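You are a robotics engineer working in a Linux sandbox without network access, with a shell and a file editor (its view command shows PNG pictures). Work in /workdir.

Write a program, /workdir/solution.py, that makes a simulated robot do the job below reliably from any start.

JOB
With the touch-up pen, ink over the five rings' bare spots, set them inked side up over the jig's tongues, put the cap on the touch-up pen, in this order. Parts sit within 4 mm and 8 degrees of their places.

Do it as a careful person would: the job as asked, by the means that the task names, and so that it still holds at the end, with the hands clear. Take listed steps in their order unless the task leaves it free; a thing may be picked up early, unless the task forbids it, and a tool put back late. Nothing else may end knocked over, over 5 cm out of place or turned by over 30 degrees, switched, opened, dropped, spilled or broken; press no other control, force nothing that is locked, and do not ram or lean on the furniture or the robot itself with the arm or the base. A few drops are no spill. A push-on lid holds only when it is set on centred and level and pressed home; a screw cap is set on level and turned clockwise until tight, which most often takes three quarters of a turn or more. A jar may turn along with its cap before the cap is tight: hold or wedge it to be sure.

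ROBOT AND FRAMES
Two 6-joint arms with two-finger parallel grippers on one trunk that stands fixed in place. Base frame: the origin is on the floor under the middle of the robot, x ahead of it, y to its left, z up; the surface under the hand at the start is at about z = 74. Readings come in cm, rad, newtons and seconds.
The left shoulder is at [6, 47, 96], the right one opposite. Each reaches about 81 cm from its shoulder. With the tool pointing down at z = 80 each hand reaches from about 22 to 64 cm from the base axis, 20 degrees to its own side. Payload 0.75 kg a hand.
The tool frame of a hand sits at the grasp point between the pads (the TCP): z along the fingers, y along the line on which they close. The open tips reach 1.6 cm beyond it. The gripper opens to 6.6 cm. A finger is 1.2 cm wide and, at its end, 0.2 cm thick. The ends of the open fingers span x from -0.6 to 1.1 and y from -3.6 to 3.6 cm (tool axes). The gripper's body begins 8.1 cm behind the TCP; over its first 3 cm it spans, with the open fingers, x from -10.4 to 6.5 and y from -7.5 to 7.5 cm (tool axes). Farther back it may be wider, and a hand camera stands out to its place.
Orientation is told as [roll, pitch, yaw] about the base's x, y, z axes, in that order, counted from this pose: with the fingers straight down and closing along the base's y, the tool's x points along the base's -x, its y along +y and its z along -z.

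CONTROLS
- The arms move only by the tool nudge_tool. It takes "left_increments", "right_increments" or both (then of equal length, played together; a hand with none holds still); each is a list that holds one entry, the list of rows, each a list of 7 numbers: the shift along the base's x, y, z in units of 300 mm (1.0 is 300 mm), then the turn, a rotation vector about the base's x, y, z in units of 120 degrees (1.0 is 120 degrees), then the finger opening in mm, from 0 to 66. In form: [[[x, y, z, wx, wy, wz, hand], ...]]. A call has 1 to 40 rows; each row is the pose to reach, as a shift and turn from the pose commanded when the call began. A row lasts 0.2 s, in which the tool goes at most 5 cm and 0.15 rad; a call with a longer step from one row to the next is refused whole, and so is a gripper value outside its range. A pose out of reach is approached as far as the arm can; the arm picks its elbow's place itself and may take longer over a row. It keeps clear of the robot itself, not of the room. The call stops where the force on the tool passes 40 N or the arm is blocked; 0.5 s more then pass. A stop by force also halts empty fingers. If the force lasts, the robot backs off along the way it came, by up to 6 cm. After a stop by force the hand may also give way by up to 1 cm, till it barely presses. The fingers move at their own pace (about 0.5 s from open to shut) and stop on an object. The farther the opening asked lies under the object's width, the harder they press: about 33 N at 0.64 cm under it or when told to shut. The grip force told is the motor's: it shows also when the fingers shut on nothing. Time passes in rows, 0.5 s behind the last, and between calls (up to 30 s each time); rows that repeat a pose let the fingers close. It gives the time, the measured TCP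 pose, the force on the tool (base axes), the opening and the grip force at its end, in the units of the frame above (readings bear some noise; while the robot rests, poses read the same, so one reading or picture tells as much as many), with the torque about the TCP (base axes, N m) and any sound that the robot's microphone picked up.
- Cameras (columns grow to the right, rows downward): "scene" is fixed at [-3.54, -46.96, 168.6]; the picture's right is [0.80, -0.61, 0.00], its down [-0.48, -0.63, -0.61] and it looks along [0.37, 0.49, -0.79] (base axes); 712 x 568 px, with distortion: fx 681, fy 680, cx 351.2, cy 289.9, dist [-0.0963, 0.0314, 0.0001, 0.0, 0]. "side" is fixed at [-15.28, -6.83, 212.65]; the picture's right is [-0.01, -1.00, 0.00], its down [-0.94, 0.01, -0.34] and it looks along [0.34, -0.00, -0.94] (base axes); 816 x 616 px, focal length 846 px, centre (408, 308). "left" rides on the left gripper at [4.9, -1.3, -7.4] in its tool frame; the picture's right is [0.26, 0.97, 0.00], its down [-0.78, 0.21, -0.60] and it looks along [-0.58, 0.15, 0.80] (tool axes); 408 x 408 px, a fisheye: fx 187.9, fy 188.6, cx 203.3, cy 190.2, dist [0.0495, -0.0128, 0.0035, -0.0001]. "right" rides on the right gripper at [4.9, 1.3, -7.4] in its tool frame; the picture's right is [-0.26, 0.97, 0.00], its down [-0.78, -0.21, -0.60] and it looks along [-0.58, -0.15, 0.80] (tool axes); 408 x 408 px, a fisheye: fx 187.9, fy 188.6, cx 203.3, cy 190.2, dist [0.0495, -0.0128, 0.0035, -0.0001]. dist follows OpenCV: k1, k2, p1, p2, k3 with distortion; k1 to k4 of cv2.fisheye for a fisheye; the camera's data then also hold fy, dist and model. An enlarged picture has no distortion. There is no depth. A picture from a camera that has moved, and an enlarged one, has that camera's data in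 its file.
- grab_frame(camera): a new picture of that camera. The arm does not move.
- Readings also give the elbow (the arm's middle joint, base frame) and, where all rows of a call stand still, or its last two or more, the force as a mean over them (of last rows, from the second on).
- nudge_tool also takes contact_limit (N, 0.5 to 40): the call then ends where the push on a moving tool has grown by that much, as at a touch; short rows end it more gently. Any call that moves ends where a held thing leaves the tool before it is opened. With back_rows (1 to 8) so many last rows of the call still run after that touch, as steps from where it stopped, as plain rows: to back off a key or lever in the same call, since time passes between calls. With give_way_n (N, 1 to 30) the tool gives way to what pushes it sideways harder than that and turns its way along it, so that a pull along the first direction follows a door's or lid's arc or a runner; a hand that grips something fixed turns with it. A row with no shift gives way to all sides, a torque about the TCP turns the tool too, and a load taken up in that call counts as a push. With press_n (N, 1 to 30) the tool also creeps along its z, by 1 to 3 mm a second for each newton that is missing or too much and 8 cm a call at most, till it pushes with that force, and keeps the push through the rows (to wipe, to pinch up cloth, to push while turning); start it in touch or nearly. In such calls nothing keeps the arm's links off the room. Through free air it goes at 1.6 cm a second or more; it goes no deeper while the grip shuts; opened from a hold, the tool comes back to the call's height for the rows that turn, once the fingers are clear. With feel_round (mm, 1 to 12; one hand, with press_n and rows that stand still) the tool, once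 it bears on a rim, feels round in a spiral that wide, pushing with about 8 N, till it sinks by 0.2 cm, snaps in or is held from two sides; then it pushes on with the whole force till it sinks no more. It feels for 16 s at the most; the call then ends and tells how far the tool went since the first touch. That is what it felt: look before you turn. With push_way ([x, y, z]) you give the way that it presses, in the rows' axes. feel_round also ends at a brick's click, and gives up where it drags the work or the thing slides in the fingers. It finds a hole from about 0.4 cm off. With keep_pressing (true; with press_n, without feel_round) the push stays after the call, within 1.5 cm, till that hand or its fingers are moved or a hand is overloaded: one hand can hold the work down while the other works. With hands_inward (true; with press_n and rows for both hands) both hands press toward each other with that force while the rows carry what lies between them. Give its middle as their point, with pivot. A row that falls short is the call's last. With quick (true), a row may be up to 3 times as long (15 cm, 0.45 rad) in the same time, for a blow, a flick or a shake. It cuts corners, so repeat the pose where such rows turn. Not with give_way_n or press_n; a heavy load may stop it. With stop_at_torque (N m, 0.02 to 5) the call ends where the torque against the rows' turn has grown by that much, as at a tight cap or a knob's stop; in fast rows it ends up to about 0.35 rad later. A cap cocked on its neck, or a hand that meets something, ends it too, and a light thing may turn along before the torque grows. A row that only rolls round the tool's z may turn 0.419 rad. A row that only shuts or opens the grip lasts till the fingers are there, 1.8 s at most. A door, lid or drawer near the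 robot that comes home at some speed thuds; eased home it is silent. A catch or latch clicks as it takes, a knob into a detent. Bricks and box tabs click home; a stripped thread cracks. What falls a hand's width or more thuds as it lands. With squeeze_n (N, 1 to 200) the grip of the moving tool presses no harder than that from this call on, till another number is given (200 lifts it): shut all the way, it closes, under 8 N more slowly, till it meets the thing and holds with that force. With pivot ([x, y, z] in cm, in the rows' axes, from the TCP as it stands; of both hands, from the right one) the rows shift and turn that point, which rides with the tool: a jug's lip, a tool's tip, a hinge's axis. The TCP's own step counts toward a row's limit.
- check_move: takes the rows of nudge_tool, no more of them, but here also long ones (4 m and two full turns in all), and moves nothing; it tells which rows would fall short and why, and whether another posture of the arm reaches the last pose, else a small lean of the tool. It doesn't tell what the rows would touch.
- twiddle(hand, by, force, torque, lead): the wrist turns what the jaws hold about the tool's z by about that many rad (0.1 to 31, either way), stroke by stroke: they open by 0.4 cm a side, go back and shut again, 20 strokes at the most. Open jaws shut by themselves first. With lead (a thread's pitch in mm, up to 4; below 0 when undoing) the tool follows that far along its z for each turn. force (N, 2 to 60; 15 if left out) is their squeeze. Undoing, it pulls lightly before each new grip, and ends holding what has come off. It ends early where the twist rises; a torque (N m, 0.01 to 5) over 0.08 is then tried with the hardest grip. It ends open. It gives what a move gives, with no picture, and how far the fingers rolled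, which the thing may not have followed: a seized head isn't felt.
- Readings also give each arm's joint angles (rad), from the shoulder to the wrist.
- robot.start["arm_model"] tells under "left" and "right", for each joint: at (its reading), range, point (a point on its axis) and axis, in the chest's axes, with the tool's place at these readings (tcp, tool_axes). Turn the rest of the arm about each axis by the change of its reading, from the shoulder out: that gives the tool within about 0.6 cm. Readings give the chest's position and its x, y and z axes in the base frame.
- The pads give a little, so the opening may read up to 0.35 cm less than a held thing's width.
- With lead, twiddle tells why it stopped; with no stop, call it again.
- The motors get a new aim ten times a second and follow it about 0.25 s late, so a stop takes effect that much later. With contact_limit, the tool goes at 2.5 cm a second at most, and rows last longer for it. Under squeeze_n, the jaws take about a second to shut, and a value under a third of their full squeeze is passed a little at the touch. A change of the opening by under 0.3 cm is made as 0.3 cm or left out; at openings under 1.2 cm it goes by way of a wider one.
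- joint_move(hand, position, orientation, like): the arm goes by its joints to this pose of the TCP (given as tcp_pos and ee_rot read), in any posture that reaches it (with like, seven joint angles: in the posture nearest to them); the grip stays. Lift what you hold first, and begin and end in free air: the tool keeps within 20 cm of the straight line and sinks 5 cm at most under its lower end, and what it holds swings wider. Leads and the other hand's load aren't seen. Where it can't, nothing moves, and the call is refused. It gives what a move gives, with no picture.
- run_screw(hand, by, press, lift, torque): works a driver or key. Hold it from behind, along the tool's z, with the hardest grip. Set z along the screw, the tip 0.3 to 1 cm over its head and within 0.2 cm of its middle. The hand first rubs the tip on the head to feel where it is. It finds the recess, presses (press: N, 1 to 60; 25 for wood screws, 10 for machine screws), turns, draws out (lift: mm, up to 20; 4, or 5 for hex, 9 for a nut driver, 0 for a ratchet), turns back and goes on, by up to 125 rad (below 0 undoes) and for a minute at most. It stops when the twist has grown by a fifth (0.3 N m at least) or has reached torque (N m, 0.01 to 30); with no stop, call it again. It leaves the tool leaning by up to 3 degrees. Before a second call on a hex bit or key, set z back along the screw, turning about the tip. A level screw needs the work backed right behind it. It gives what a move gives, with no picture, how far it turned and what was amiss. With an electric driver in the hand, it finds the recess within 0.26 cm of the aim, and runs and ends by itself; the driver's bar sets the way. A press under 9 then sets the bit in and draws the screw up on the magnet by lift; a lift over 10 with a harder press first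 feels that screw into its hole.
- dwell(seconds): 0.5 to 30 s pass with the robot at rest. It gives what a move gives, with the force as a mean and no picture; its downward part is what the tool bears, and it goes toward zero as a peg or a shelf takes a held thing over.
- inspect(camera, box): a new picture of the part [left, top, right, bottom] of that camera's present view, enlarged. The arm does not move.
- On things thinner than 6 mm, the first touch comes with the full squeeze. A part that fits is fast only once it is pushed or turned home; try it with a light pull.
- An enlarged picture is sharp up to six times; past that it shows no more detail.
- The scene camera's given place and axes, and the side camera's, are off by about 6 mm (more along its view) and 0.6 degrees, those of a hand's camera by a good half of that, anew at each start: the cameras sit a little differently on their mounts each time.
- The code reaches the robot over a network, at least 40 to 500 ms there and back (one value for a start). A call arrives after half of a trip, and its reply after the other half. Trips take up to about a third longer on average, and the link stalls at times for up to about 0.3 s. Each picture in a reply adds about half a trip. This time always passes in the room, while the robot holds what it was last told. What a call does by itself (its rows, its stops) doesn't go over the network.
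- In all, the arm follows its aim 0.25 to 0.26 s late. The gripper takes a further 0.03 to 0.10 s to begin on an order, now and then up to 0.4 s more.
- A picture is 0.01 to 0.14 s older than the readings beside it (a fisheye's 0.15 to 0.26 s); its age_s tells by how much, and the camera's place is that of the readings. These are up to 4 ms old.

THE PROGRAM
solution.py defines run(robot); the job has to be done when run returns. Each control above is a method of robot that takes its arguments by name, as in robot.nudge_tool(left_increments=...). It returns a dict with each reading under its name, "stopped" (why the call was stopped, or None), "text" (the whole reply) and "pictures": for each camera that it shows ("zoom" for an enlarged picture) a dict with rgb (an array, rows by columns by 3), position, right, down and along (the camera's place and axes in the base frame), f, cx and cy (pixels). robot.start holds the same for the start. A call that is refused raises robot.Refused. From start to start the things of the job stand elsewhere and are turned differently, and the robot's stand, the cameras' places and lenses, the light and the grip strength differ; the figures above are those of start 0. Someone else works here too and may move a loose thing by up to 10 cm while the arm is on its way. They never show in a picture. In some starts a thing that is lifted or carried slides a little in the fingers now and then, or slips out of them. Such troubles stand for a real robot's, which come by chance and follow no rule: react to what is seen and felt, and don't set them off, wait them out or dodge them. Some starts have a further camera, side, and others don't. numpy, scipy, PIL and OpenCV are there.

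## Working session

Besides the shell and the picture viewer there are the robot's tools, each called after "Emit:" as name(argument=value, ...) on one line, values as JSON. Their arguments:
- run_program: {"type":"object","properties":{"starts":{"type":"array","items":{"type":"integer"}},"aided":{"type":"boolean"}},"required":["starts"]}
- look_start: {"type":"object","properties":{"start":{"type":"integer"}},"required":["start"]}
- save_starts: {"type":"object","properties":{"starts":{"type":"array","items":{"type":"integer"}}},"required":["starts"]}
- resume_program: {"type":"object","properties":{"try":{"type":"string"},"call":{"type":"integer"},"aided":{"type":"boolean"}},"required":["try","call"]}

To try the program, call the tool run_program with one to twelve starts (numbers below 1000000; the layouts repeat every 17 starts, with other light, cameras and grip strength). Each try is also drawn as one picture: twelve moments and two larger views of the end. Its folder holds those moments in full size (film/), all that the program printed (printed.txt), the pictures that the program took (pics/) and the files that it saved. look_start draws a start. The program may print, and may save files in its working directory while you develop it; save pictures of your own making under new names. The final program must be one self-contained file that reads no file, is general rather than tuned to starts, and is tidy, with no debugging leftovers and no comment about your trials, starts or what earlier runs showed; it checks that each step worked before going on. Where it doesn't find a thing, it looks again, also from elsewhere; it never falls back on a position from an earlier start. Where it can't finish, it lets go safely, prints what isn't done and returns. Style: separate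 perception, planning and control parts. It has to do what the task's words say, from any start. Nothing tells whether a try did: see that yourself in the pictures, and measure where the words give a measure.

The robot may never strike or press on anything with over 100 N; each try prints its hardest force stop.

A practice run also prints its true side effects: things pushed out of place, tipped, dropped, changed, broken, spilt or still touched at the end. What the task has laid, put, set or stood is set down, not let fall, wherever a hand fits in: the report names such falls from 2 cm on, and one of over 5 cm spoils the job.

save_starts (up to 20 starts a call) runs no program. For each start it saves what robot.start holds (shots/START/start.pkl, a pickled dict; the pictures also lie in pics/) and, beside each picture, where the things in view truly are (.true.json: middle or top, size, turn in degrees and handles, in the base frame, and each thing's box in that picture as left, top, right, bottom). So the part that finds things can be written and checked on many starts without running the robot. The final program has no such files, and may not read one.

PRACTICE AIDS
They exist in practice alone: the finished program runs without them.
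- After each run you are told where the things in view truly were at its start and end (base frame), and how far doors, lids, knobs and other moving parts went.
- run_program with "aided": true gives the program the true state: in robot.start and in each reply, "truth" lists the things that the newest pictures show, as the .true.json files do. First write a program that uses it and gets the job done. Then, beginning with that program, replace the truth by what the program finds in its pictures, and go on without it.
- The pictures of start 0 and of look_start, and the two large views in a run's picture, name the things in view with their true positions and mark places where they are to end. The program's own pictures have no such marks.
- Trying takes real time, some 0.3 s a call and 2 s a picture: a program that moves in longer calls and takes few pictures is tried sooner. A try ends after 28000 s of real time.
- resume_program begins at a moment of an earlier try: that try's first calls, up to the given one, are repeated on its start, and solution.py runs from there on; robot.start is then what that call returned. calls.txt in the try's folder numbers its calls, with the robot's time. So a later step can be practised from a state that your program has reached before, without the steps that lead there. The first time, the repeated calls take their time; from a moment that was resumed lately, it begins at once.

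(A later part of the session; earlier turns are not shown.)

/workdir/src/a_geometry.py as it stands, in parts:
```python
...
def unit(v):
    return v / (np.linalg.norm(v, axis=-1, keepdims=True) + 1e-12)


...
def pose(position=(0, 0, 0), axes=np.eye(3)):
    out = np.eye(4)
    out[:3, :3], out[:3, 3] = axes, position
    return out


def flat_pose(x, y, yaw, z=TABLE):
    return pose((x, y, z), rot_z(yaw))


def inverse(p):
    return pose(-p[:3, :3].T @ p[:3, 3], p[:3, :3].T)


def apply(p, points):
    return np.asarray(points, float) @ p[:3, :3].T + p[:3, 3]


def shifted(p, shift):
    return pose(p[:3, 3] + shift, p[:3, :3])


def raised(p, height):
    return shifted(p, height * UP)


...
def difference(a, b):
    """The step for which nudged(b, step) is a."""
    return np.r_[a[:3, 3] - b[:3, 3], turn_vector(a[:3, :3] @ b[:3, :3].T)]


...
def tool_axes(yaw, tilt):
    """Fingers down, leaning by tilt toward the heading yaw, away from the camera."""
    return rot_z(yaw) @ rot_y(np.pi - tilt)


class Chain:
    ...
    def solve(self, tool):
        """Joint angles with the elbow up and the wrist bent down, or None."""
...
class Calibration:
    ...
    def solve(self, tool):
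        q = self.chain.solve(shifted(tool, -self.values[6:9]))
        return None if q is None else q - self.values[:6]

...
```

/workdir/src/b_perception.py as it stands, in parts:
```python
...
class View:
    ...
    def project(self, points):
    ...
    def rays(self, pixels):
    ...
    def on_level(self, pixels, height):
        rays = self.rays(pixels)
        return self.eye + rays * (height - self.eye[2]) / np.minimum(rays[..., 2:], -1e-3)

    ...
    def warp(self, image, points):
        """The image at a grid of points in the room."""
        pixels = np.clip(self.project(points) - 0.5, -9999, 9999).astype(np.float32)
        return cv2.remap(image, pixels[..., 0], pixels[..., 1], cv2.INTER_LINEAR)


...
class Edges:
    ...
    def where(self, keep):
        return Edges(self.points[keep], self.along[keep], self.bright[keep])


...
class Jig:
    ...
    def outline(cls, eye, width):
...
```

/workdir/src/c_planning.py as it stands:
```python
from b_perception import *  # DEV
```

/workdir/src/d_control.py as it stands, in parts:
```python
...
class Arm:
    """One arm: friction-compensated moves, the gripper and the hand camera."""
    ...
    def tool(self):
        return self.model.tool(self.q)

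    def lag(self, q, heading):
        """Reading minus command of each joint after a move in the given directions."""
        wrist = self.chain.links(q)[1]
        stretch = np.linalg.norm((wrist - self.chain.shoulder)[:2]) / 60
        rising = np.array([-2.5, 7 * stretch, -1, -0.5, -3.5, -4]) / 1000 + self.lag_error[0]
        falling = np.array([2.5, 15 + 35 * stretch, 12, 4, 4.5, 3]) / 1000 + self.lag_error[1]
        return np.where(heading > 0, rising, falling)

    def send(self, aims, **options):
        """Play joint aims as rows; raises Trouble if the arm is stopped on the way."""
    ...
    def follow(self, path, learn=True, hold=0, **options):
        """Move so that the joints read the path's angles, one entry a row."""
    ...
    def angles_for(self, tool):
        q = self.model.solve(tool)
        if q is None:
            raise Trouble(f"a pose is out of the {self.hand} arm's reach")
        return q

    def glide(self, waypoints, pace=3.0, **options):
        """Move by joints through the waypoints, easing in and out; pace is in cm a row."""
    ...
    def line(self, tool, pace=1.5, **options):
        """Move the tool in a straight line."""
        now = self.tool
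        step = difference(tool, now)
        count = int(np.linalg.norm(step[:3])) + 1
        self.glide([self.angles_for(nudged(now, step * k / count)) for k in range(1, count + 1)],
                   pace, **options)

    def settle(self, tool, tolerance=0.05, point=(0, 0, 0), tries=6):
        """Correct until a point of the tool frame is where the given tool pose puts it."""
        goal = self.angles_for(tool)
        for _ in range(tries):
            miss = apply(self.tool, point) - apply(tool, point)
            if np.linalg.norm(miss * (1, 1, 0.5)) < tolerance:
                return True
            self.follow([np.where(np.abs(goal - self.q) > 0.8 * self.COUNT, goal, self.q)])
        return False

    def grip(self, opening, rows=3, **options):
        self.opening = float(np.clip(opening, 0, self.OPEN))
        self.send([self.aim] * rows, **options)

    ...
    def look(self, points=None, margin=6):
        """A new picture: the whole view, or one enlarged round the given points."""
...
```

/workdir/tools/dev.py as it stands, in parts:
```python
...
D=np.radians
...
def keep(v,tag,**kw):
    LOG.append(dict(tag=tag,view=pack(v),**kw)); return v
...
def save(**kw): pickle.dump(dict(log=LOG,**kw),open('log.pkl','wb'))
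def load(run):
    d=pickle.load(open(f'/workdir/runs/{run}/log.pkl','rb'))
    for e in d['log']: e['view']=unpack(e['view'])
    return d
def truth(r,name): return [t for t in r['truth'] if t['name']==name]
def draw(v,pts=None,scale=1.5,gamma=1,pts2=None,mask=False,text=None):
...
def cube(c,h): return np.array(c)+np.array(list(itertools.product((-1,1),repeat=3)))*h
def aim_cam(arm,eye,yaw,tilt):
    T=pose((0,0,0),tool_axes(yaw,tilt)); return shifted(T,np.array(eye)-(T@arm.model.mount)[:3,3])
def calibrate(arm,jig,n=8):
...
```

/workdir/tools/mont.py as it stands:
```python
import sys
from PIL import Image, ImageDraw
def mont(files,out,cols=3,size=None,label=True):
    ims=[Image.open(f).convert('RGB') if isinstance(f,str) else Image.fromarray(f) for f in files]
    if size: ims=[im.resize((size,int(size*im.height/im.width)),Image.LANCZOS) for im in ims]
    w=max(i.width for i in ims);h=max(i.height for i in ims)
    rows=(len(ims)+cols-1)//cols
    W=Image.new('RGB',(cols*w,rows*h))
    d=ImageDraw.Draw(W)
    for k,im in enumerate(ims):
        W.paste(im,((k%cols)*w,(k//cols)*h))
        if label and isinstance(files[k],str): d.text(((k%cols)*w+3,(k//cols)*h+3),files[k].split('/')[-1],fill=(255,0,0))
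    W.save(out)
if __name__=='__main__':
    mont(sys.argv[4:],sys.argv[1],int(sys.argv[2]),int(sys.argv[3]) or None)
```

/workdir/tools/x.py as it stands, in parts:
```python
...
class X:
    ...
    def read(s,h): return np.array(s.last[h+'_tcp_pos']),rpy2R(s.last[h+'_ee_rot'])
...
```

```bash
cd /workdir && cat runs/011_start0/printed.txt | head -42
```

```text
waist [2, 0, 0, 0, 0, 0] 1 {}
     -4  -5  -3  -3  -4  -6  -8  -6  -5  -7  -7  -5  -4  -4
      5   5   5   5   5   7   7   7   7   7   9   9   9   9
      0   0   0   2   2   2   2   2   2   2   4   5   5   5
      2   2   2   0  -1   2   2   2   2   2   2   2   0   4
      6   6   6   6   6   6   6   6   2  -1  -1  -1  -1   2
     -4  -4  -2  -0   1  -2  -2  -2  -4  -4  -4  -2   1  -4
waist [10, 0, 0, 0, 0, 0] 1 {}
     -5  -5  -6  -4  -7  -3  -4  -4  -2  -3
      9   9   9   9   9   9   9   7   7   7
      5   7   7   7   7   7   7   9   9   9
      2   2   2   0   2   0  -1  -1  -3  -5
      2   1   1   1   1   1   1   1   1   1
     -2   1  -4   1  -4   1   3   1   5   5
waist [0.5, 0, 0, 0, 0, 0] 1 {}
     -2  -0  -1  -1  -2  -2  -3  -3  -4  -4  -4  -4
      9   9   9   9   9   9   9   9   9   9   9   9
      9   9   9   9   9   9   9   9   9   9   9   9
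     -7  -8  -8   4   2   2   2   2   2   2   0   0
      1   1   1   1   1   1   1   1   1   1   1   1
      8  10  10  -0  -0  -0  -0  -0  -0  -0   3  -2
all [10, 10, 10, 10, 10, 10] 1 {}
     -2  -5  -4  -4  -1  -3  -2  -2
     -1  -1  -0   2   1  -2  -5  -3
      6   6   3   2   2   8   7   4
     -4   0  -3  -7  -8  -4  -3  -5
     -3  -2  -2  -3  -2  -4  -5  -4
     -2  -1  -3  -4   5  -1  -4   2
all [10, 10, 10, 10, 10, 10] 5 {}
     -3  -4  -4  -3  -5  -1  -5  -3
      1  -0  -0   1   1   1  -2   1
      1   5   7   2   6   3   4   1
     -6  -7   2   1  -2  -4  -1 -10
     -2  -4  -7  -1  -2  -2  -5  -2
     -0  -3  -2  -5  -3  -3  -0  -2
all [2, 2, 2, 2, 2, 2] 1 {}
     -3  -4  -2  -4  -3  -3  -3  -3  -4  -6  -6  -6
      2   5   3   3   3   4   4   6   4   2   3   1
      0   2   3   3   1   1   1   0   0   0   1  -1
     -1  -3  -5   0  -2  -4  -6  -8  -5  -3  -4  -6
     -3   1  -1  -3  -4   0  -2   1  -1  -3   0  -2
     -2  -4  -2  -4  -5   2  -0  -0  -2  -4  -6  -6
```

```bash
cd /workdir && python - <<'E'
s=open('/workdir/src/d_control.py').read()
a=s.index('    def settle('); b=s.index('    def grip(')
s=s[:a]+'''    def wrist_step(self, point, shift):
        """Joint step, mostly of the wrist, that moves a point of the tool frame by a level shift."""
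        here = apply(self.tool, point)
        joints, ease = [0, 3, 4], np.array([0.2, 1.0, 1.0])
        slopes = np.stack([apply(self.model.tool(self.q + 1e-4 * np.eye(6)[j]), point) - here
                           for j in joints], 1)[:2] / 1e-4
        step = np.zeros(6)
        step[joints] = ease * (np.linalg.pinv(slopes * ease) @ shift[:2])
        return step

    def settle(self, tool, tolerance=0.06, point=(0, 0, 0), height=0.15, tries=8):
        """Correct until a point of the tool frame is where the given tool pose puts it.

        Shoulder and elbow have wide dead bands, so small level errors are left to the wrist.
        """
        for _ in range(tries):
            miss = apply(tool, point) - apply(self.tool, point)
            level = np.linalg.norm(miss[:2])
            if level > 0.4 or miss[2] > height or np.linalg.norm(difference(tool, self.tool)[3:]) > 0.03:
                goal = self.angles_for(tool)
                self.follow([np.where(np.abs(goal - self.q) > 2 * self.COUNT, goal, self.q)])
            elif miss[2] < -height:
                self.sink(-0.7 * miss[2])
            elif level > tolerance:
                self.follow([self.q + 0.8 * self.wrist_step(point, miss)])
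            else:
                return True
        return False

    def sink(self, depth, rows=1, **options):
        """Lower the command without any other correction."""
        step = self.angles_for(raised(self.tool, -depth)) - self.q
        heading = np.where(np.abs(step) > self.COUNT, np.sign(step), self.heading)
        start = self.aim.copy()
        for j in (1, 2):
            if heading[j] != self.heading[j]:
                start[j] = self.q[j] - self.lag(self.q, heading)[j]
        self.send([start + step * k / rows for k in range(1, rows + 1)], **options)
        self.heading[1:3] = heading[1:3]

'''+s[b:]
open('/workdir/src/d_control.py','w').write(s)
E
cat >> tools/dev.py <<'E'
def dump_arms(*arms,name='arms.pkl',**kw):
    out=[]
    for a in arms: d=dict(a.__dict__); d.pop('robot'); d.pop('reply',None); out.append(d)
    pickle.dump((out,kw),open(name,'wb'))
def load_arms(robot,run):
    out,kw=pickle.load(open(f'/workdir/runs/{run}/arms.pkl','rb')); A=[]
    for d in out: a=Arm.__new__(Arm); a.__dict__.update(d); a.robot=robot; A.append(a)
    return A,kw
E
cat > tools/exp.py <<'E'
from dev import *
def run(robot):
    try: go(robot)
    finally: save(start=robot.start)
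def go(robot):
    S=robot.start; L,R=Arm(robot,'left'),Arm(robot,'right')
    J=truth(S,'drying jig')[0]['centre']; jig=flat_pose(J[0],J[1],0)
    home={a:a.model.solve(pose([25,48*s,108],tool_axes(0,0))) for a,s in((L,1),(R,-1))}
    calibrate(L,jig); L.glide([home[L]])
    calibrate(R,jig)
    P=np.array(truth(S,'touch-up pen')[0]['centre']); H=np.array(truth(S,'pen holder')[0]['centre'])
    for yaw,tilt,back,h in ((20,0,8,26),(60,20,14,20),(-20,20,14,20),(20,35,15,14)):
        yaw=D(yaw); T=aim_cam(R,H-np.array([np.cos(yaw),np.sin(yaw),0])*back+[0,0,h],yaw,D(tilt))
        R.glide([R.angles_for(raised(R.tool,4)),R.angles_for(raised(T,4)),R.angles_for(T)],hold=1)
        keep(R.look(cube(H+[0,0,2],[4,5,5]),0),'holder')
    G=pose([P[0],P[1],83.0],tool_axes(D(20),D(30)))
    pre=shifted(G,-5*G[:3,2]); R.grip(40); R.glide([R.angles_for(pre)]); keep(R.look(cube([P[0],P[1],83],[1.5,1.5,3])),'pen')
    R.line(G); print(R.settle(G,.1),difference(R.tool,G)); keep(R.look(),'grasp')
    R.grip(0,6); print('width',R.width,R.reply['right_grasp_force'],difference(R.tool,G),R.force); keep(R.look(),'grasp')
    R.line(raised(G,9),1.0); print('lifted',R.width,difference(R.tool,raised(G,9)),R.force)
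    tip=np.array([8.4*.5,0,8.4*.866])
    rings=truth(S,'coated ring'); c=np.array(rings[1]['centre'])
    T=pose((0,0,0),tool_axes(D(45),D(30))); T=shifted(T,c+[-1,-4,2]-apply(T,tip))
    R.glide([R.angles_for(raised(R.tool,2)),R.angles_for(raised(T,9)),R.angles_for(T)],2,hold=1)
    keep(R.look(),'held'); keep(R.look(cube(apply(R.tool,tip*.7),[1,1,3])),'held'); keep(R.look(cube(apply(R.tool,tip*.9),[.5,.5,1])),'held')
    t=apply(R.tool,tip)
    E=aim_cam(L,t+[-3,30,12],D(-80),D(35)); q=L.model.solve(E)
    L.glide([L.angles_for(raised(E,10)),q],hold=1); keep(L.look(cube(t+[0,0,7],[1,1,8])),'side'); keep(L.look(cube(t+[0,0,1.5],[1,1,2])),'side')
    dump_arms(L,R,jig=jig,rings=rings,P=P,G=G)
E
```

```text
(no output)
```

Emit:
run_program(starts=[0], aided=true)

```text
start 0: the program ran to its end; ended at 127 s after 64 calls; force stops 0; side effects: tu pen is still touched; picture: runs/012_start0/film.png
truly, at the start (base frame, cm): touch-up pen middle [40.3, -33.3, 81.7], turned -101.0 degrees; drying jig middle [43.4, 4.0, 75.5], turned -90.0 degrees; coated ring middle [32.3, 22.8, 74.2], turned -115.0 degrees; coated ring middle [33.2, -17.9, 74.2], turned -4.0 degrees; coated ring middle [33.6, 5.6, 74.2], turned 152.0 degrees; coated ring middle [26.1, -3.3, 74.2], turned -51.0 degrees; coated ring middle [26.0, -19.6, 74.2], turned -13.0 degrees; pen holder middle [41.1, -30.1, 77.3], turned -101.0 degrees; pen cap middle [41.6, -27.2, 76.5], turned -101.0 degrees; ring bundle middle [39.6, -64.0, 76.1], turned -75.0 degrees
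truly, at the end (base frame, cm): touch-up pen middle [32.3, -22.0, 83.1], turned -75.0 degrees; drying jig middle [43.4, 4.0, 75.5], turned -90.0 degrees; coated ring middle [32.3, 22.8, 74.2], turned -115.0 degrees; coated ring middle [33.2, -17.9, 74.2], turned -4.0 degrees; coated ring middle [33.6, 5.6, 74.2], turned 152.0 degrees; coated ring middle [26.1, -3.3, 74.2], turned -51.0 degrees; coated ring middle [26.0, -19.6, 74.2], turned -13.0 degrees; pen cap middle [41.6, -27.4, 76.5], turned -102.0 degrees; pen holder middle [41.0, -30.2, 77.3], turned -102.0 degrees; drying leaflet middle [65.4, 16.3, 87.3], turned -97.0 degrees; lot basket middle [69.6, -38.0, 77.5], turned -86.0 degrees; ring bundle middle [39.6, -64.0, 76.1], turned -75.0 degrees
truly, parts that move: tray left inner wall turns from 90 (shut) to 0 (open) degrees: 0 at the start, 0 to 0 on the way, 0 at the end
left 0.96 156 [-0.34 -0.75 -0.31 -0.67  0.08 -1.81] 0.05
left 0.94 171 [ 0.1   0.03  0.12  0.21 -0.1   0.2 ] 0.05
left 0.93 183 [ 0.26 -0.03 -0.12 -0.27 -1.29  0.08] 0.25
left 0.76 139 [ 0.04  0.09 -0.1   0.11  0.18 -0.04] 0.23
left 1.0 135 [-0.01  0.   -0.08  0.15 -0.07  0.13] 0.23
left 0.86 249 [ 0.02 -0.09 -0.08  0.41  0.08  0.09] 0.29
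left 0.98 235 [-0.03  0.04 -0.07  0.13 -0.41  0.19] 0.26
left 0.66 129 [ 0.71  0.04 -0.43  0.79 -0.87  0.68] 0.38
[-0.49  0.01 -0.21  0.77  0.7  -2.23  0.08  0.13  0.03  0.07 -0.05 -0.31 -0.06 -0.12 -0.02]
right 0.9 152 [ 0.36 -1.27 -0.25 -1.97 -1.06  0.72] 0.02
right 0.92 162 [ 0.14 -0.05 -0.32 -0.4   0.04 -0.44] 0.24
right 0.86 137 [ 0.2  -0.22  0.04  0.36 -1.16  0.07] 0.43
right 0.74 148 [-0.02 -0.03 -0.05  0.02  0.39 -0.06] 0.37
right 0.98 126 [ 0.08  0.29  0.17  0.11 -0.26  0.17] 0.44
right 0.85 246 [ 0.02  0.11  0.04 -0.22  0.14 -0.17] 0.41
right 0.97 226 [ 0.04  0.15  0.05 -0.04 -0.1  -0.05] 0.36
right 0.58 116 [ 1.22  0.11 -0.75 -1.74 -1.23 -2.19] 0.42
[-0.6   0.37 -0.7   1.6  -1.32 -0.43 -0.81 -0.15  0.16 -0.18 -0.07  0.14 -0.09 -0.04 -0.  ]
False [ 0.06 -0.03 -0.    0.01 -0.01 -0.  ]
width 1.05 32.9 [ 0.06  0.06 -0.05  0.02 -0.02 -0.  ] [-1.   0.1  1.7]
lifted 1.05 [ 0.12 -0.03  0.15 -0.01 -0.01  0.01] [ 1.   0.4 -3.1]
```

```bash
cd /workdir && cat > /tmp/a.py <<'E'
import sys; sys.path.insert(0,'/workdir/tools')
from dev import *
from mont import mont
d=load('012_start0'); L=d['log']
ims=[draw(e['view'],scale=1,gamma=.7,mask=e['tag']=='grasp',text=f"{k} {e['tag']}") for k,e in enumerate(L) if e['tag']!='cal']
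v=L[15]['view']; ims=ims[:3]+ims[4:]+[draw(v,apply(flat_pose(43.4,4,0),Jig.outline(v.eye-[43.4,4,74],2).points),1,mask=True)]
mont(ims,'/tmp/m.png',4)
E
python /tmp/a.py
```

```text
(no output)
```

View /tmp/m.png

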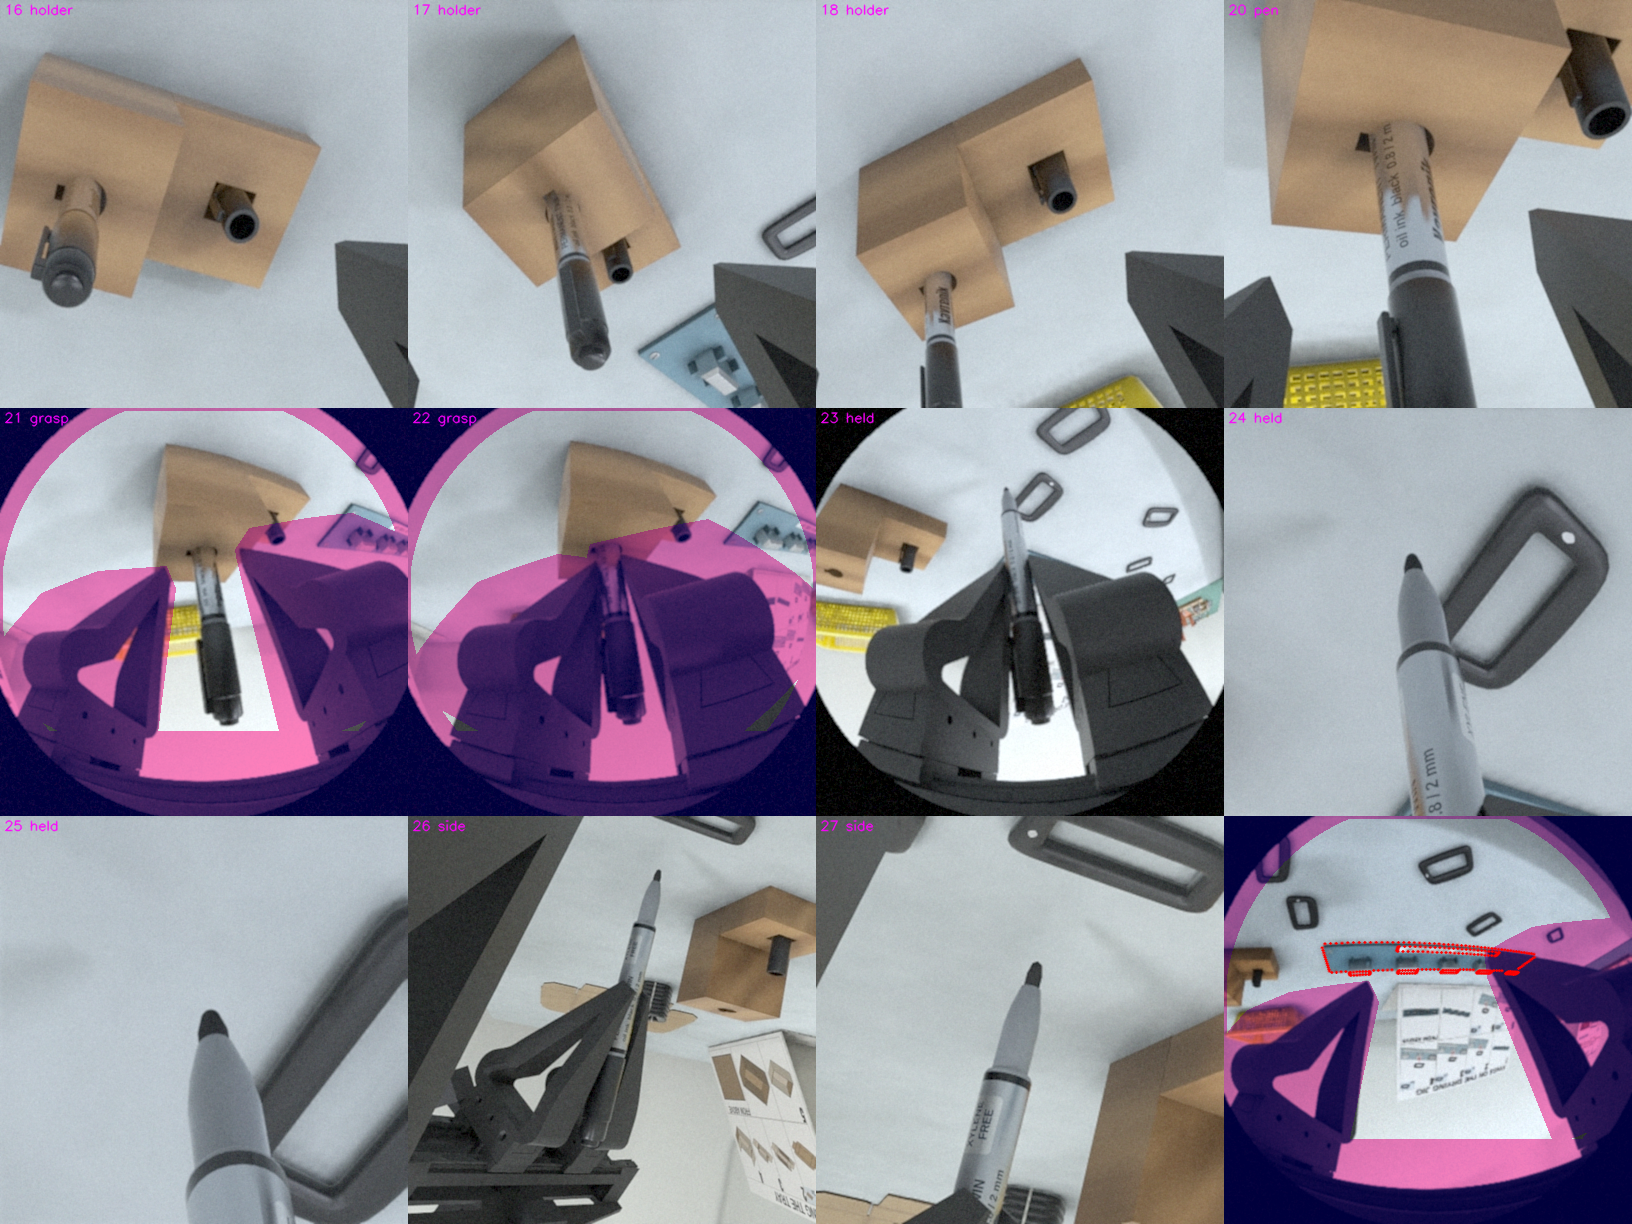

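```bash
cd /workdir && cat >> tools/dev.py <<'E'
def triangulate(obs):
    A=np.zeros((3,3));b=np.zeros(3)
    for v,uv in obs:
        r=v.rays(np.array(uv,float)); M=np.eye(3)-np.outer(r,r); A+=M; b+=M@v.eye
    X=np.linalg.solve(A,b); return X,[np.round(v.project(X)-uv,1) for v,uv in obs]
E
cat > tools/exp.py <<'E'
from dev import *
def run(robot):
    try: go(robot)
    finally: save()
def go(robot):
    (L,R),kw=load_arms(robot,'012_start0'); d=load('012_start0')['log']
    X,e=triangulate([(d[25]['view'],(211,194)),(d[27]['view'],(219,146))]); v=d[25]['view']
    r=v.rays(np.array((211,195.))); X=v.eye+r*((X-v.eye)@r); tip=apply(inverse(v.tool),X); print(X,e,tip)
    spot=d[24]['view'].on_level(np.array((344,130.)),74.5); print('spot',spot)
    T=pose((0,0,0),tool_axes(D(45),D(30))); T=shifted(T,spot-apply(T,tip))
    def shots(tag):
        keep(R.look(cube(spot,.5)),tag); keep(L.look(cube(spot,1)),tag)
    R.line(raised(T,2)); R.line(raised(T,.6),.5); print(R.settle(raised(T,.6),.04,tip)); shots('hover')
    for k in range(10):
        R.sink(.1); print(k,(apply(R.tool,tip)-spot)*10,R.force,R.reply['time_s'])
        if k in(3,6,9): shots('down%d'%k)
    R.line(raised(T,2.5),.7); shots('after'); print(R.reply['text'])
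    dump_arms(L,R,tip=tip,spot=spot,**kw)
E
tail -2 runs/012_start0/calls.txt
```

```text
63 126.8 s inspect
64 127.0 s inspect
```

Emit:
resume_program(try="012_start0", call=64, aided=true)

```text
start 0: the program ran to its end; ended at 147 s after 25 calls; force stops 0; side effects: tu pen is still touched; picture: runs/013_start0/film.png
truly, at the start (base frame, cm): touch-up pen middle [40.3, -33.3, 81.7], turned -101.0 degrees; drying jig middle [43.4, 4.0, 75.5], turned -90.0 degrees; coated ring middle [32.3, 22.8, 74.2], turned -115.0 degrees; coated ring middle [33.2, -17.9, 74.2], turned -4.0 degrees; coated ring middle [33.6, 5.6, 74.2], turned 152.0 degrees; coated ring middle [26.1, -3.3, 74.2], turned -51.0 degrees; coated ring middle [26.0, -19.6, 74.2], turned -13.0 degrees; pen holder middle [41.1, -30.1, 77.3], turned -101.0 degrees; pen cap middle [41.6, -27.2, 76.5], turned -101.0 degrees; ring bundle middle [39.6, -64.0, 76.1], turned -75.0 degrees
truly, at the end (base frame, cm): touch-up pen middle [31.1, -18.2, 84.0], turned -85.0 degrees; drying jig middle [43.4, 4.0, 75.5], turned -90.0 degrees; coated ring middle [32.3, 22.8, 74.2], turned -115.0 degrees; coated ring middle [33.3, -17.8, 74.2], turned -4.0 degrees; coated ring middle [33.6, 5.6, 74.2], turned 152.0 degrees; coated ring middle [26.1, -3.3, 74.2], turned -51.0 degrees; coated ring middle [26.0, -19.6, 74.2], turned -13.0 degrees; pen cap middle [41.6, -27.4, 76.5], turned -102.0 degrees; pen holder middle [41.0, -30.2, 77.3], turned -102.0 degrees; drying leaflet middle [65.4, 16.3, 87.3], turned -97.0 degrees; lot basket middle [69.6, -38.0, 77.5], turned -86.0 degrees
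truly, parts that move: tray left inner wall turns from 90 (shut) to 0 (open) degrees: 0 at the start, 0 to 0 on the way, 0 at the end
[ 32.36 -21.7   76.21] [array([  6. , -13.4]), array([5. , 4.4])] [4.02 0.08 7.28]
spot [ 31.12 -17.86  74.5 ]
True
0 [-0.3  -0.71  4.29] [-0.6  0.3  1.7] 135.4
1 [-0.47 -1.12  3.52] [-0.7  0.   1.3] 136.2
2 [-0.06 -1.15  3.01] [0.9 0.6 1.2] 137.1
3 [-0.56 -1.81  1.6 ] [0.4 0.9 2. ] 137.9
4 [-0.62 -1.53  0.45] [-1.  -0.3  2.8] 139.1
5 [-0.05 -0.95  0.77] [-1.3 -1.   6. ] 140.0
6 [ 0.52 -0.4   0.47] [-0.4 -1.2  6.1] 140.8
7 [ 1.32 -0.46  0.36] [-1.3 -2.7  7.7] 142.0
8 [2.05 0.57 0.86] [-1.1 -0.2  8.4] 142.9
9 [2.52 1.18 0.56] [-1.2 -2.5 10.5] 143.7
time_s: 147.0
left_tcp_pos: [32.13, 0.51, 84.05]
left_ee_rot: [-0.004, -0.604, -1.412]
left_wrist_force: [-0.2, 0.9, 0.3]
left_torque: [0.01, 0.03, 0.03]
left_gripper_width: 6.6
left_grasp_force: 0.0
left_joint angles: [0.965, 0.501, 0.0, 1.752, 0.665, 0.414, -0.998]
left_elbow: [17.19, 30.78, 119.5]
right_tcp_pos: [31.2, -18.28, 84.83]
right_ee_rot: [-0.032, -0.504, 0.826]
right_wrist_force: [-0.7, 1.0, -2.2]
right_torque: [0.06, -0.03, 0.02]
right_gripper_width: 1.02
right_grasp_force: 33.5
right_joint angles: [0.881, 0.108, 0.0, 2.328, -0.279, 0.213, 0.321]
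right_elbow: [11.8, -39.87, 125.22]
right joints allow a turn about the tool's z of: [2.793, -3.316]
chest position: [0.02, -0.0, 96.01]
chest axes: [[1.0, 0.0, 0.0], [0.0, 1.0, 0.0], [0.0, 0.0, 1.0]]
```

```bash
cd /workdir && cat > /tmp/a.py <<'E'
import sys; sys.path.insert(0,'/workdir/tools')
from dev import *
from mont import mont
d=load(sys.argv[1]); L=d['log']
ims=[draw(e['view'],scale=1,gamma=.7,text=f"{k} {e['tag']}")[54:354,54:354] for k,e in enumerate(L)]
mont(ims[0::2]+ims[1::2],'/tmp/m.png',len(ims)//2)
E
python /tmp/a.py 013_start0
```

```text
(no output)
```

View /tmp/m.png

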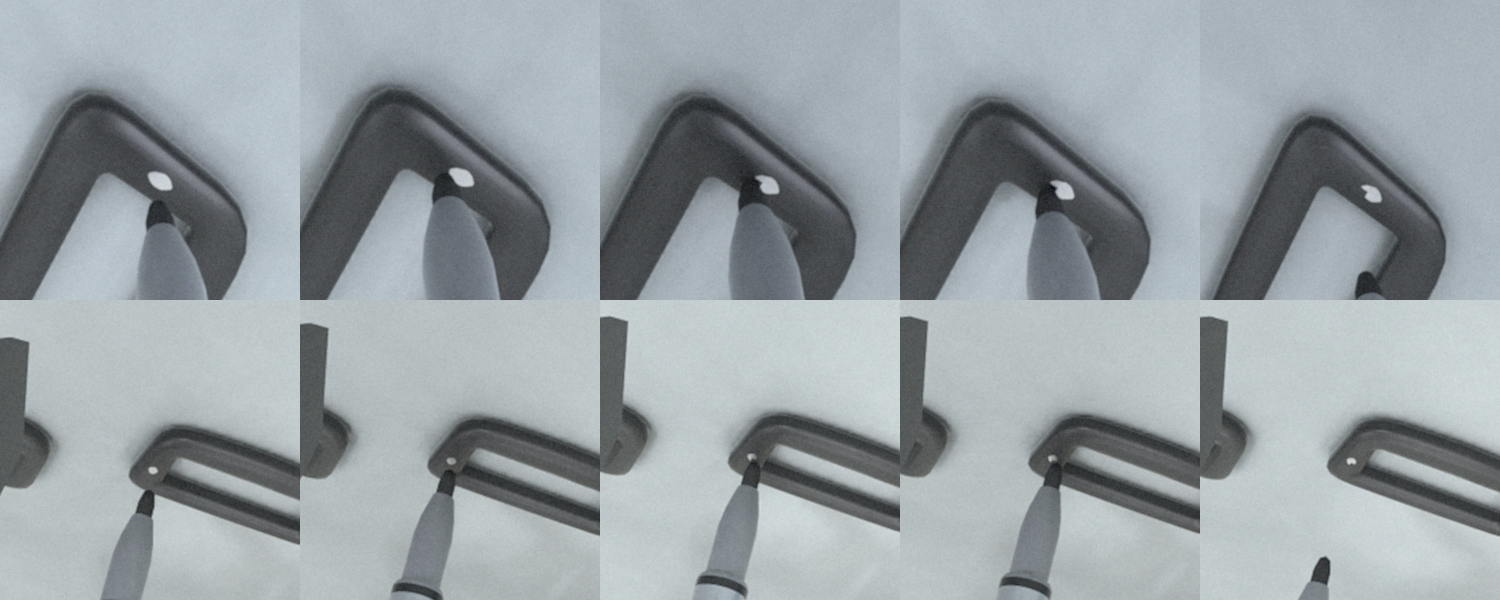

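```bash
cd /workdir && cat > tools/exp.py <<'E'
from dev import *
def run(robot):
    try: go(robot)
    finally: save()
def go(robot):
    (L,R),kw=load_arms(robot,'013_start0'); tip=kw['tip']; spot=kw['spot']
    def at(p,tilt=22): T=pose((0,0,0),tool_axes(D(45),D(30))); return shifted(T,p-apply(T,tip))
    c=np.array([36,-11.5,74.])
    R.line(raised(at(c),2.5))
    for i,(over,wait) in enumerate(((.1,0),(.2,0),(.4,0),(.8,0),(.2,5))):
        p=c+[0,i*.6,0]; R.line(raised(at(p),1.5)); R.line(raised(at(p),.4),.5); R.sink(apply(R.tool,tip)[2]-74+over,3); print(over,(apply(R.tool,tip)-p)*10,R.force)
        if wait: robot.dwell(seconds=wait)
        R.line(raised(R.tool,1.5),.5)
    p=c+[1.2,0,0]; R.line(raised(at(p),1.5)); R.line(raised(at(p),.4),.5); R.sink(apply(R.tool,tip)[2]-74+.2,3)
    for k in range(12):
        R.send([R.aim+R.wrist_step(tip,np.array([0,.1,0]))]); print(k,(apply(R.tool,tip)-p)*10,R.force)
    R.line(raised(R.tool,2),.5); R.line(shifted(R.tool,[2,-1,1]))
    keep(R.look(cube(c+[.5,1.2,0],[1.5,1.8,0])),'marks',c=c)
    # strokes on the ring
    T=at(spot); R.line(raised(T,2)); R.line(raised(T,.5),.5); keep(R.look(cube(spot,.5)),'ring')
    p=spot+[0.1,.2,0]; R.settle(raised(at(p),.4),.04,tip);R.sink(apply(R.tool,tip)[2]-74.5+.15,3); keep(R.look(cube(spot,.5)),'ring')
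    for k in range(8):
        R.send([R.aim+R.wrist_step(tip,np.array([0,.1,0]))]); print(k,(apply(R.tool,tip)-p)*10,R.force)
        if k%2: keep(R.look(cube(spot,.5)),'ring')
    R.line(raised(R.tool,1.5),.5);keep(R.look(cube(spot,.5)),'ring')
E
tail -1 runs/013_start0/calls.txt
```

```text
89 147.3 s inspect
```

Emit:
resume_program(try="013_start0", call=89, aided=true)

```text
start 0: the program ran to its end; ended at 232 s after 67 calls; force stops 0; side effects: tu pen is still touched; picture: runs/014_start0/film.png
truly, at the start (base frame, cm): touch-up pen middle [40.3, -33.3, 81.7], turned -101.0 degrees; drying jig middle [43.4, 4.0, 75.5], turned -90.0 degrees; coated ring middle [32.3, 22.8, 74.2], turned -115.0 degrees; coated ring middle [33.2, -17.9, 74.2], turned -4.0 degrees; coated ring middle [33.6, 5.6, 74.2], turned 152.0 degrees; coated ring middle [26.1, -3.3, 74.2], turned -51.0 degrees; coated ring middle [26.0, -19.6, 74.2], turned -13.0 degrees; pen holder middle [41.1, -30.1, 77.3], turned -101.0 degrees; pen cap middle [41.6, -27.2, 76.5], turned -101.0 degrees; ring bundle middle [39.6, -64.0, 76.1], turned -75.0 degrees
truly, at the end (base frame, cm): touch-up pen middle [31.3, -17.5, 83.3], turned -75.0 degrees; drying jig middle [43.4, 4.0, 75.5], turned -90.0 degrees; coated ring middle [32.3, 22.8, 74.2], turned -115.0 degrees; coated ring middle [33.3, -17.8, 74.2], turned -3.0 degrees; coated ring middle [33.6, 5.6, 74.2], turned 152.0 degrees; coated ring middle [26.1, -3.3, 74.2], turned -51.0 degrees; coated ring middle [26.0, -19.6, 74.2], turned -13.0 degrees; pen cap middle [41.6, -27.4, 76.5], turned -102.0 degrees; pen holder middle [41.0, -30.2, 77.3], turned -102.0 degrees; drying leaflet middle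 [65.4, 16.3, 87.3], turned -97.0 degrees; lot basket middle [69.6, -38.0, 77.5], turned -86.0 degrees
0.1 [0.36 1.1  0.57] [0.6 0.1 3.6]
0.2 [0.4  1.15 0.69] [-0.1 -0.3  6.4]
0.4 [0.84 3.47 0.28] [-0.7 -0.6  7.1]
0.8 [3.8  7.01 0.92] [-1.9 -2.3 11.1]
0.2 [-0.94  2.23  0.17] [ 0.  -0.6  4.7]
0 [1.86 0.22 0.29] [0.3 0.  5.6]
1 [1.87 1.94 0.01] [-0.4 -0.2  3.4]
2 [1.87 2.27 0.11] [-0.5  0.1  5.2]
3 [1.87 2.27 0.11] [ 0.1 -0.2  5.2]
4 [ 2.57  2.27 -0.03] [0.8 0.1 4.8]
5 [2.78 2.73 0.17] [1.1 0.3 5.5]
6 [1.63 4.19 0.28] [0.2 0.8 3.4]
7 [2.02 4.54 0.49] [-1.2 -1.8  4.7]
8 [2.3  4.26 0.48] [-0.1 -2.1  2.4]
9 [2.86 6.59 1.38] [-0.4  0.5  1.4]
10 [1.18 7.34 0.35] [ 0.1 -0.6  3.2]
11 [1.18 7.34 0.35] [-2.1 -1.6  3.9]
0 [3.41 1.15 1.47] [-0.7  0.6  0.4]
1 [2.75 2.11 0.66] [-1.   0.3  1.2]
2 [2.41 2.27 0.61] [-0.9 -0.3  1.1]
3 [3.46 3.62 1.34] [0.3 0.9 0.5]
4 [3.1  4.26 1.45] [ 0.2 -0.4  0.8]
5 [2.42 5.11 1.53] [-0.4 -0.6  0.9]
6 [1.54 7.36 2.  ] [ 0.3  0.6 -0.2]
7 [1.54 7.36 2.  ] [-1.5  0.2  0.6]
```

```bash
cd /workdir && cat > /tmp/a.py <<'E'
import sys; sys.path.insert(0,'/workdir/tools')
from dev import *
from mont import mont
d=load(sys.argv[1]); L=d['log']
ims=[draw(e['view'],scale=1,gamma=.7,text=f"{k} {e['tag']}") if k==0 else draw(e['view'],scale=2,gamma=.7)[204:612,204:612] for k,e in enumerate(L)]
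mont(ims,'/tmp/m.png',4,340)
E
python /tmp/a.py 014_start0
```

```text
(no output)
```

View /tmp/m.png

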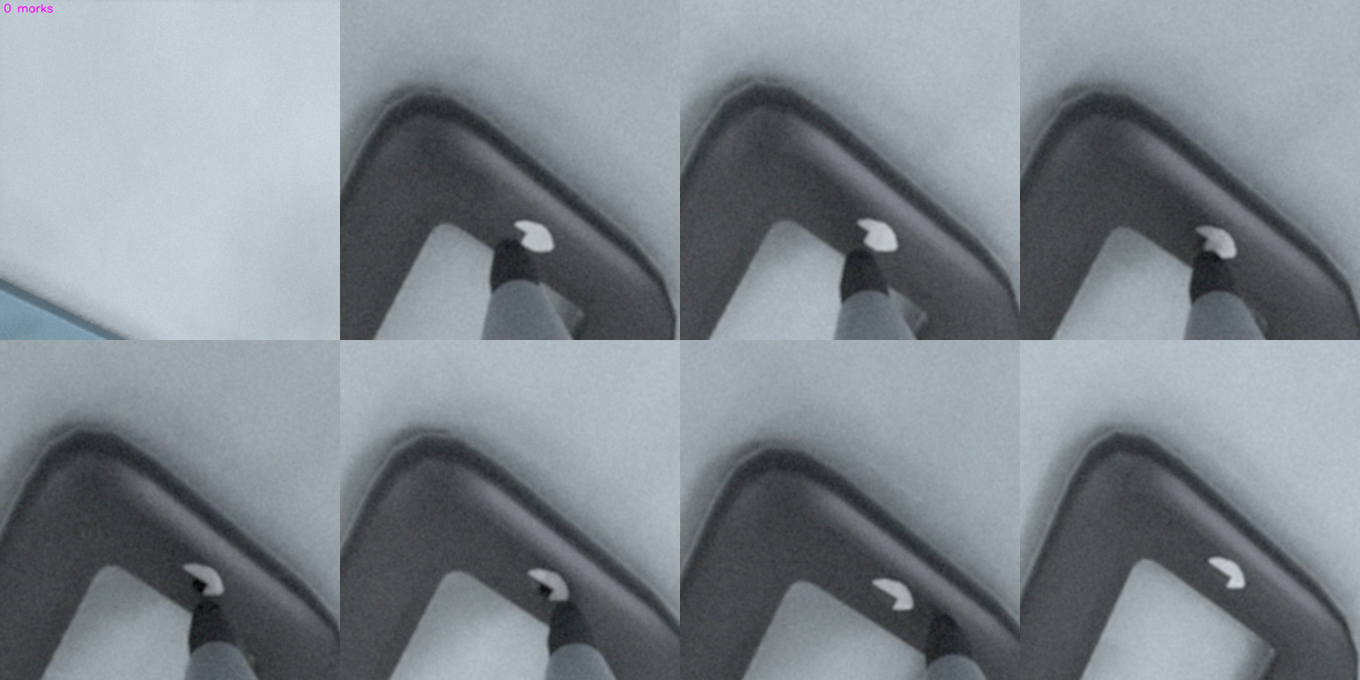

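```bash
cd /workdir && cat > /tmp/a.py <<'E'
import sys; sys.path.insert(0,'/workdir/tools')
from dev import *
from mont import mont
d=load('012_start0')['log']
V={k:d[k]['view'] for k in range(22,28)}
def plane(v,a,b):
    n=np.cross(v.rays(np.array(a,float)),v.rays(np.array(b,float))); return unit(n)
n1=plane(V[24],(188,146),(218,400)); n2=plane(V[27],(220,146),(163,400))
ax=unit(np.cross(n1,n2)); ax*=np.sign(ax[2]); print(ax)
def hit(v,uv,n,e):
    r=v.rays(np.array(uv,float)); return v.eye+r*((e-v.eye)@n)/(r@n)
tip=hit(V[27],(220,146),n1,V[24].eye); print(tip,hit(V[24],(188,146),n2,V[27].eye))
ims=[]
for k,s0,s1,res in ((26,-.5,15,100),(27,-.5,7.25,200),(24,-.5,7.25,200),(23,-.5,15,100)):
    v=V[k]; side=unit(np.cross(ax,tip-v.eye))
    s=s0+(np.arange(int((s1-s0)*res))+.5)/res; t=(np.arange(200 if res==100 else 320)+.5)/res; t-=t.mean()
    im=v.warp(v.rgb,tip+s[None,:,None]*ax+t[:,None,None]*side); im=np.clip(255*(im/255)**.7,0,255).astype(np.uint8).copy()
    for x in np.arange(0,15,.5):
        u=int((x-s0)*res); cv2.line(im,(u,0),(u,14),(255,0,0)); cv2.putText(im,f'{x:g}',(u+2,24),0,.4,(255,0,0))
    for y in np.arange(-.7,.71,.1): w=int(len(t)/2+y*res); im[w,::25]=(255,0,0)
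    ims.append(im)
Image.fromarray(np.concatenate(ims)).save('/tmp/m.png')
E
python /tmp/a.py
```

```text
[ 0.03 -0.01  1.  ]
[ 32.09 -21.87  75.97] [ 32.11 -21.88  76.7 ]
```

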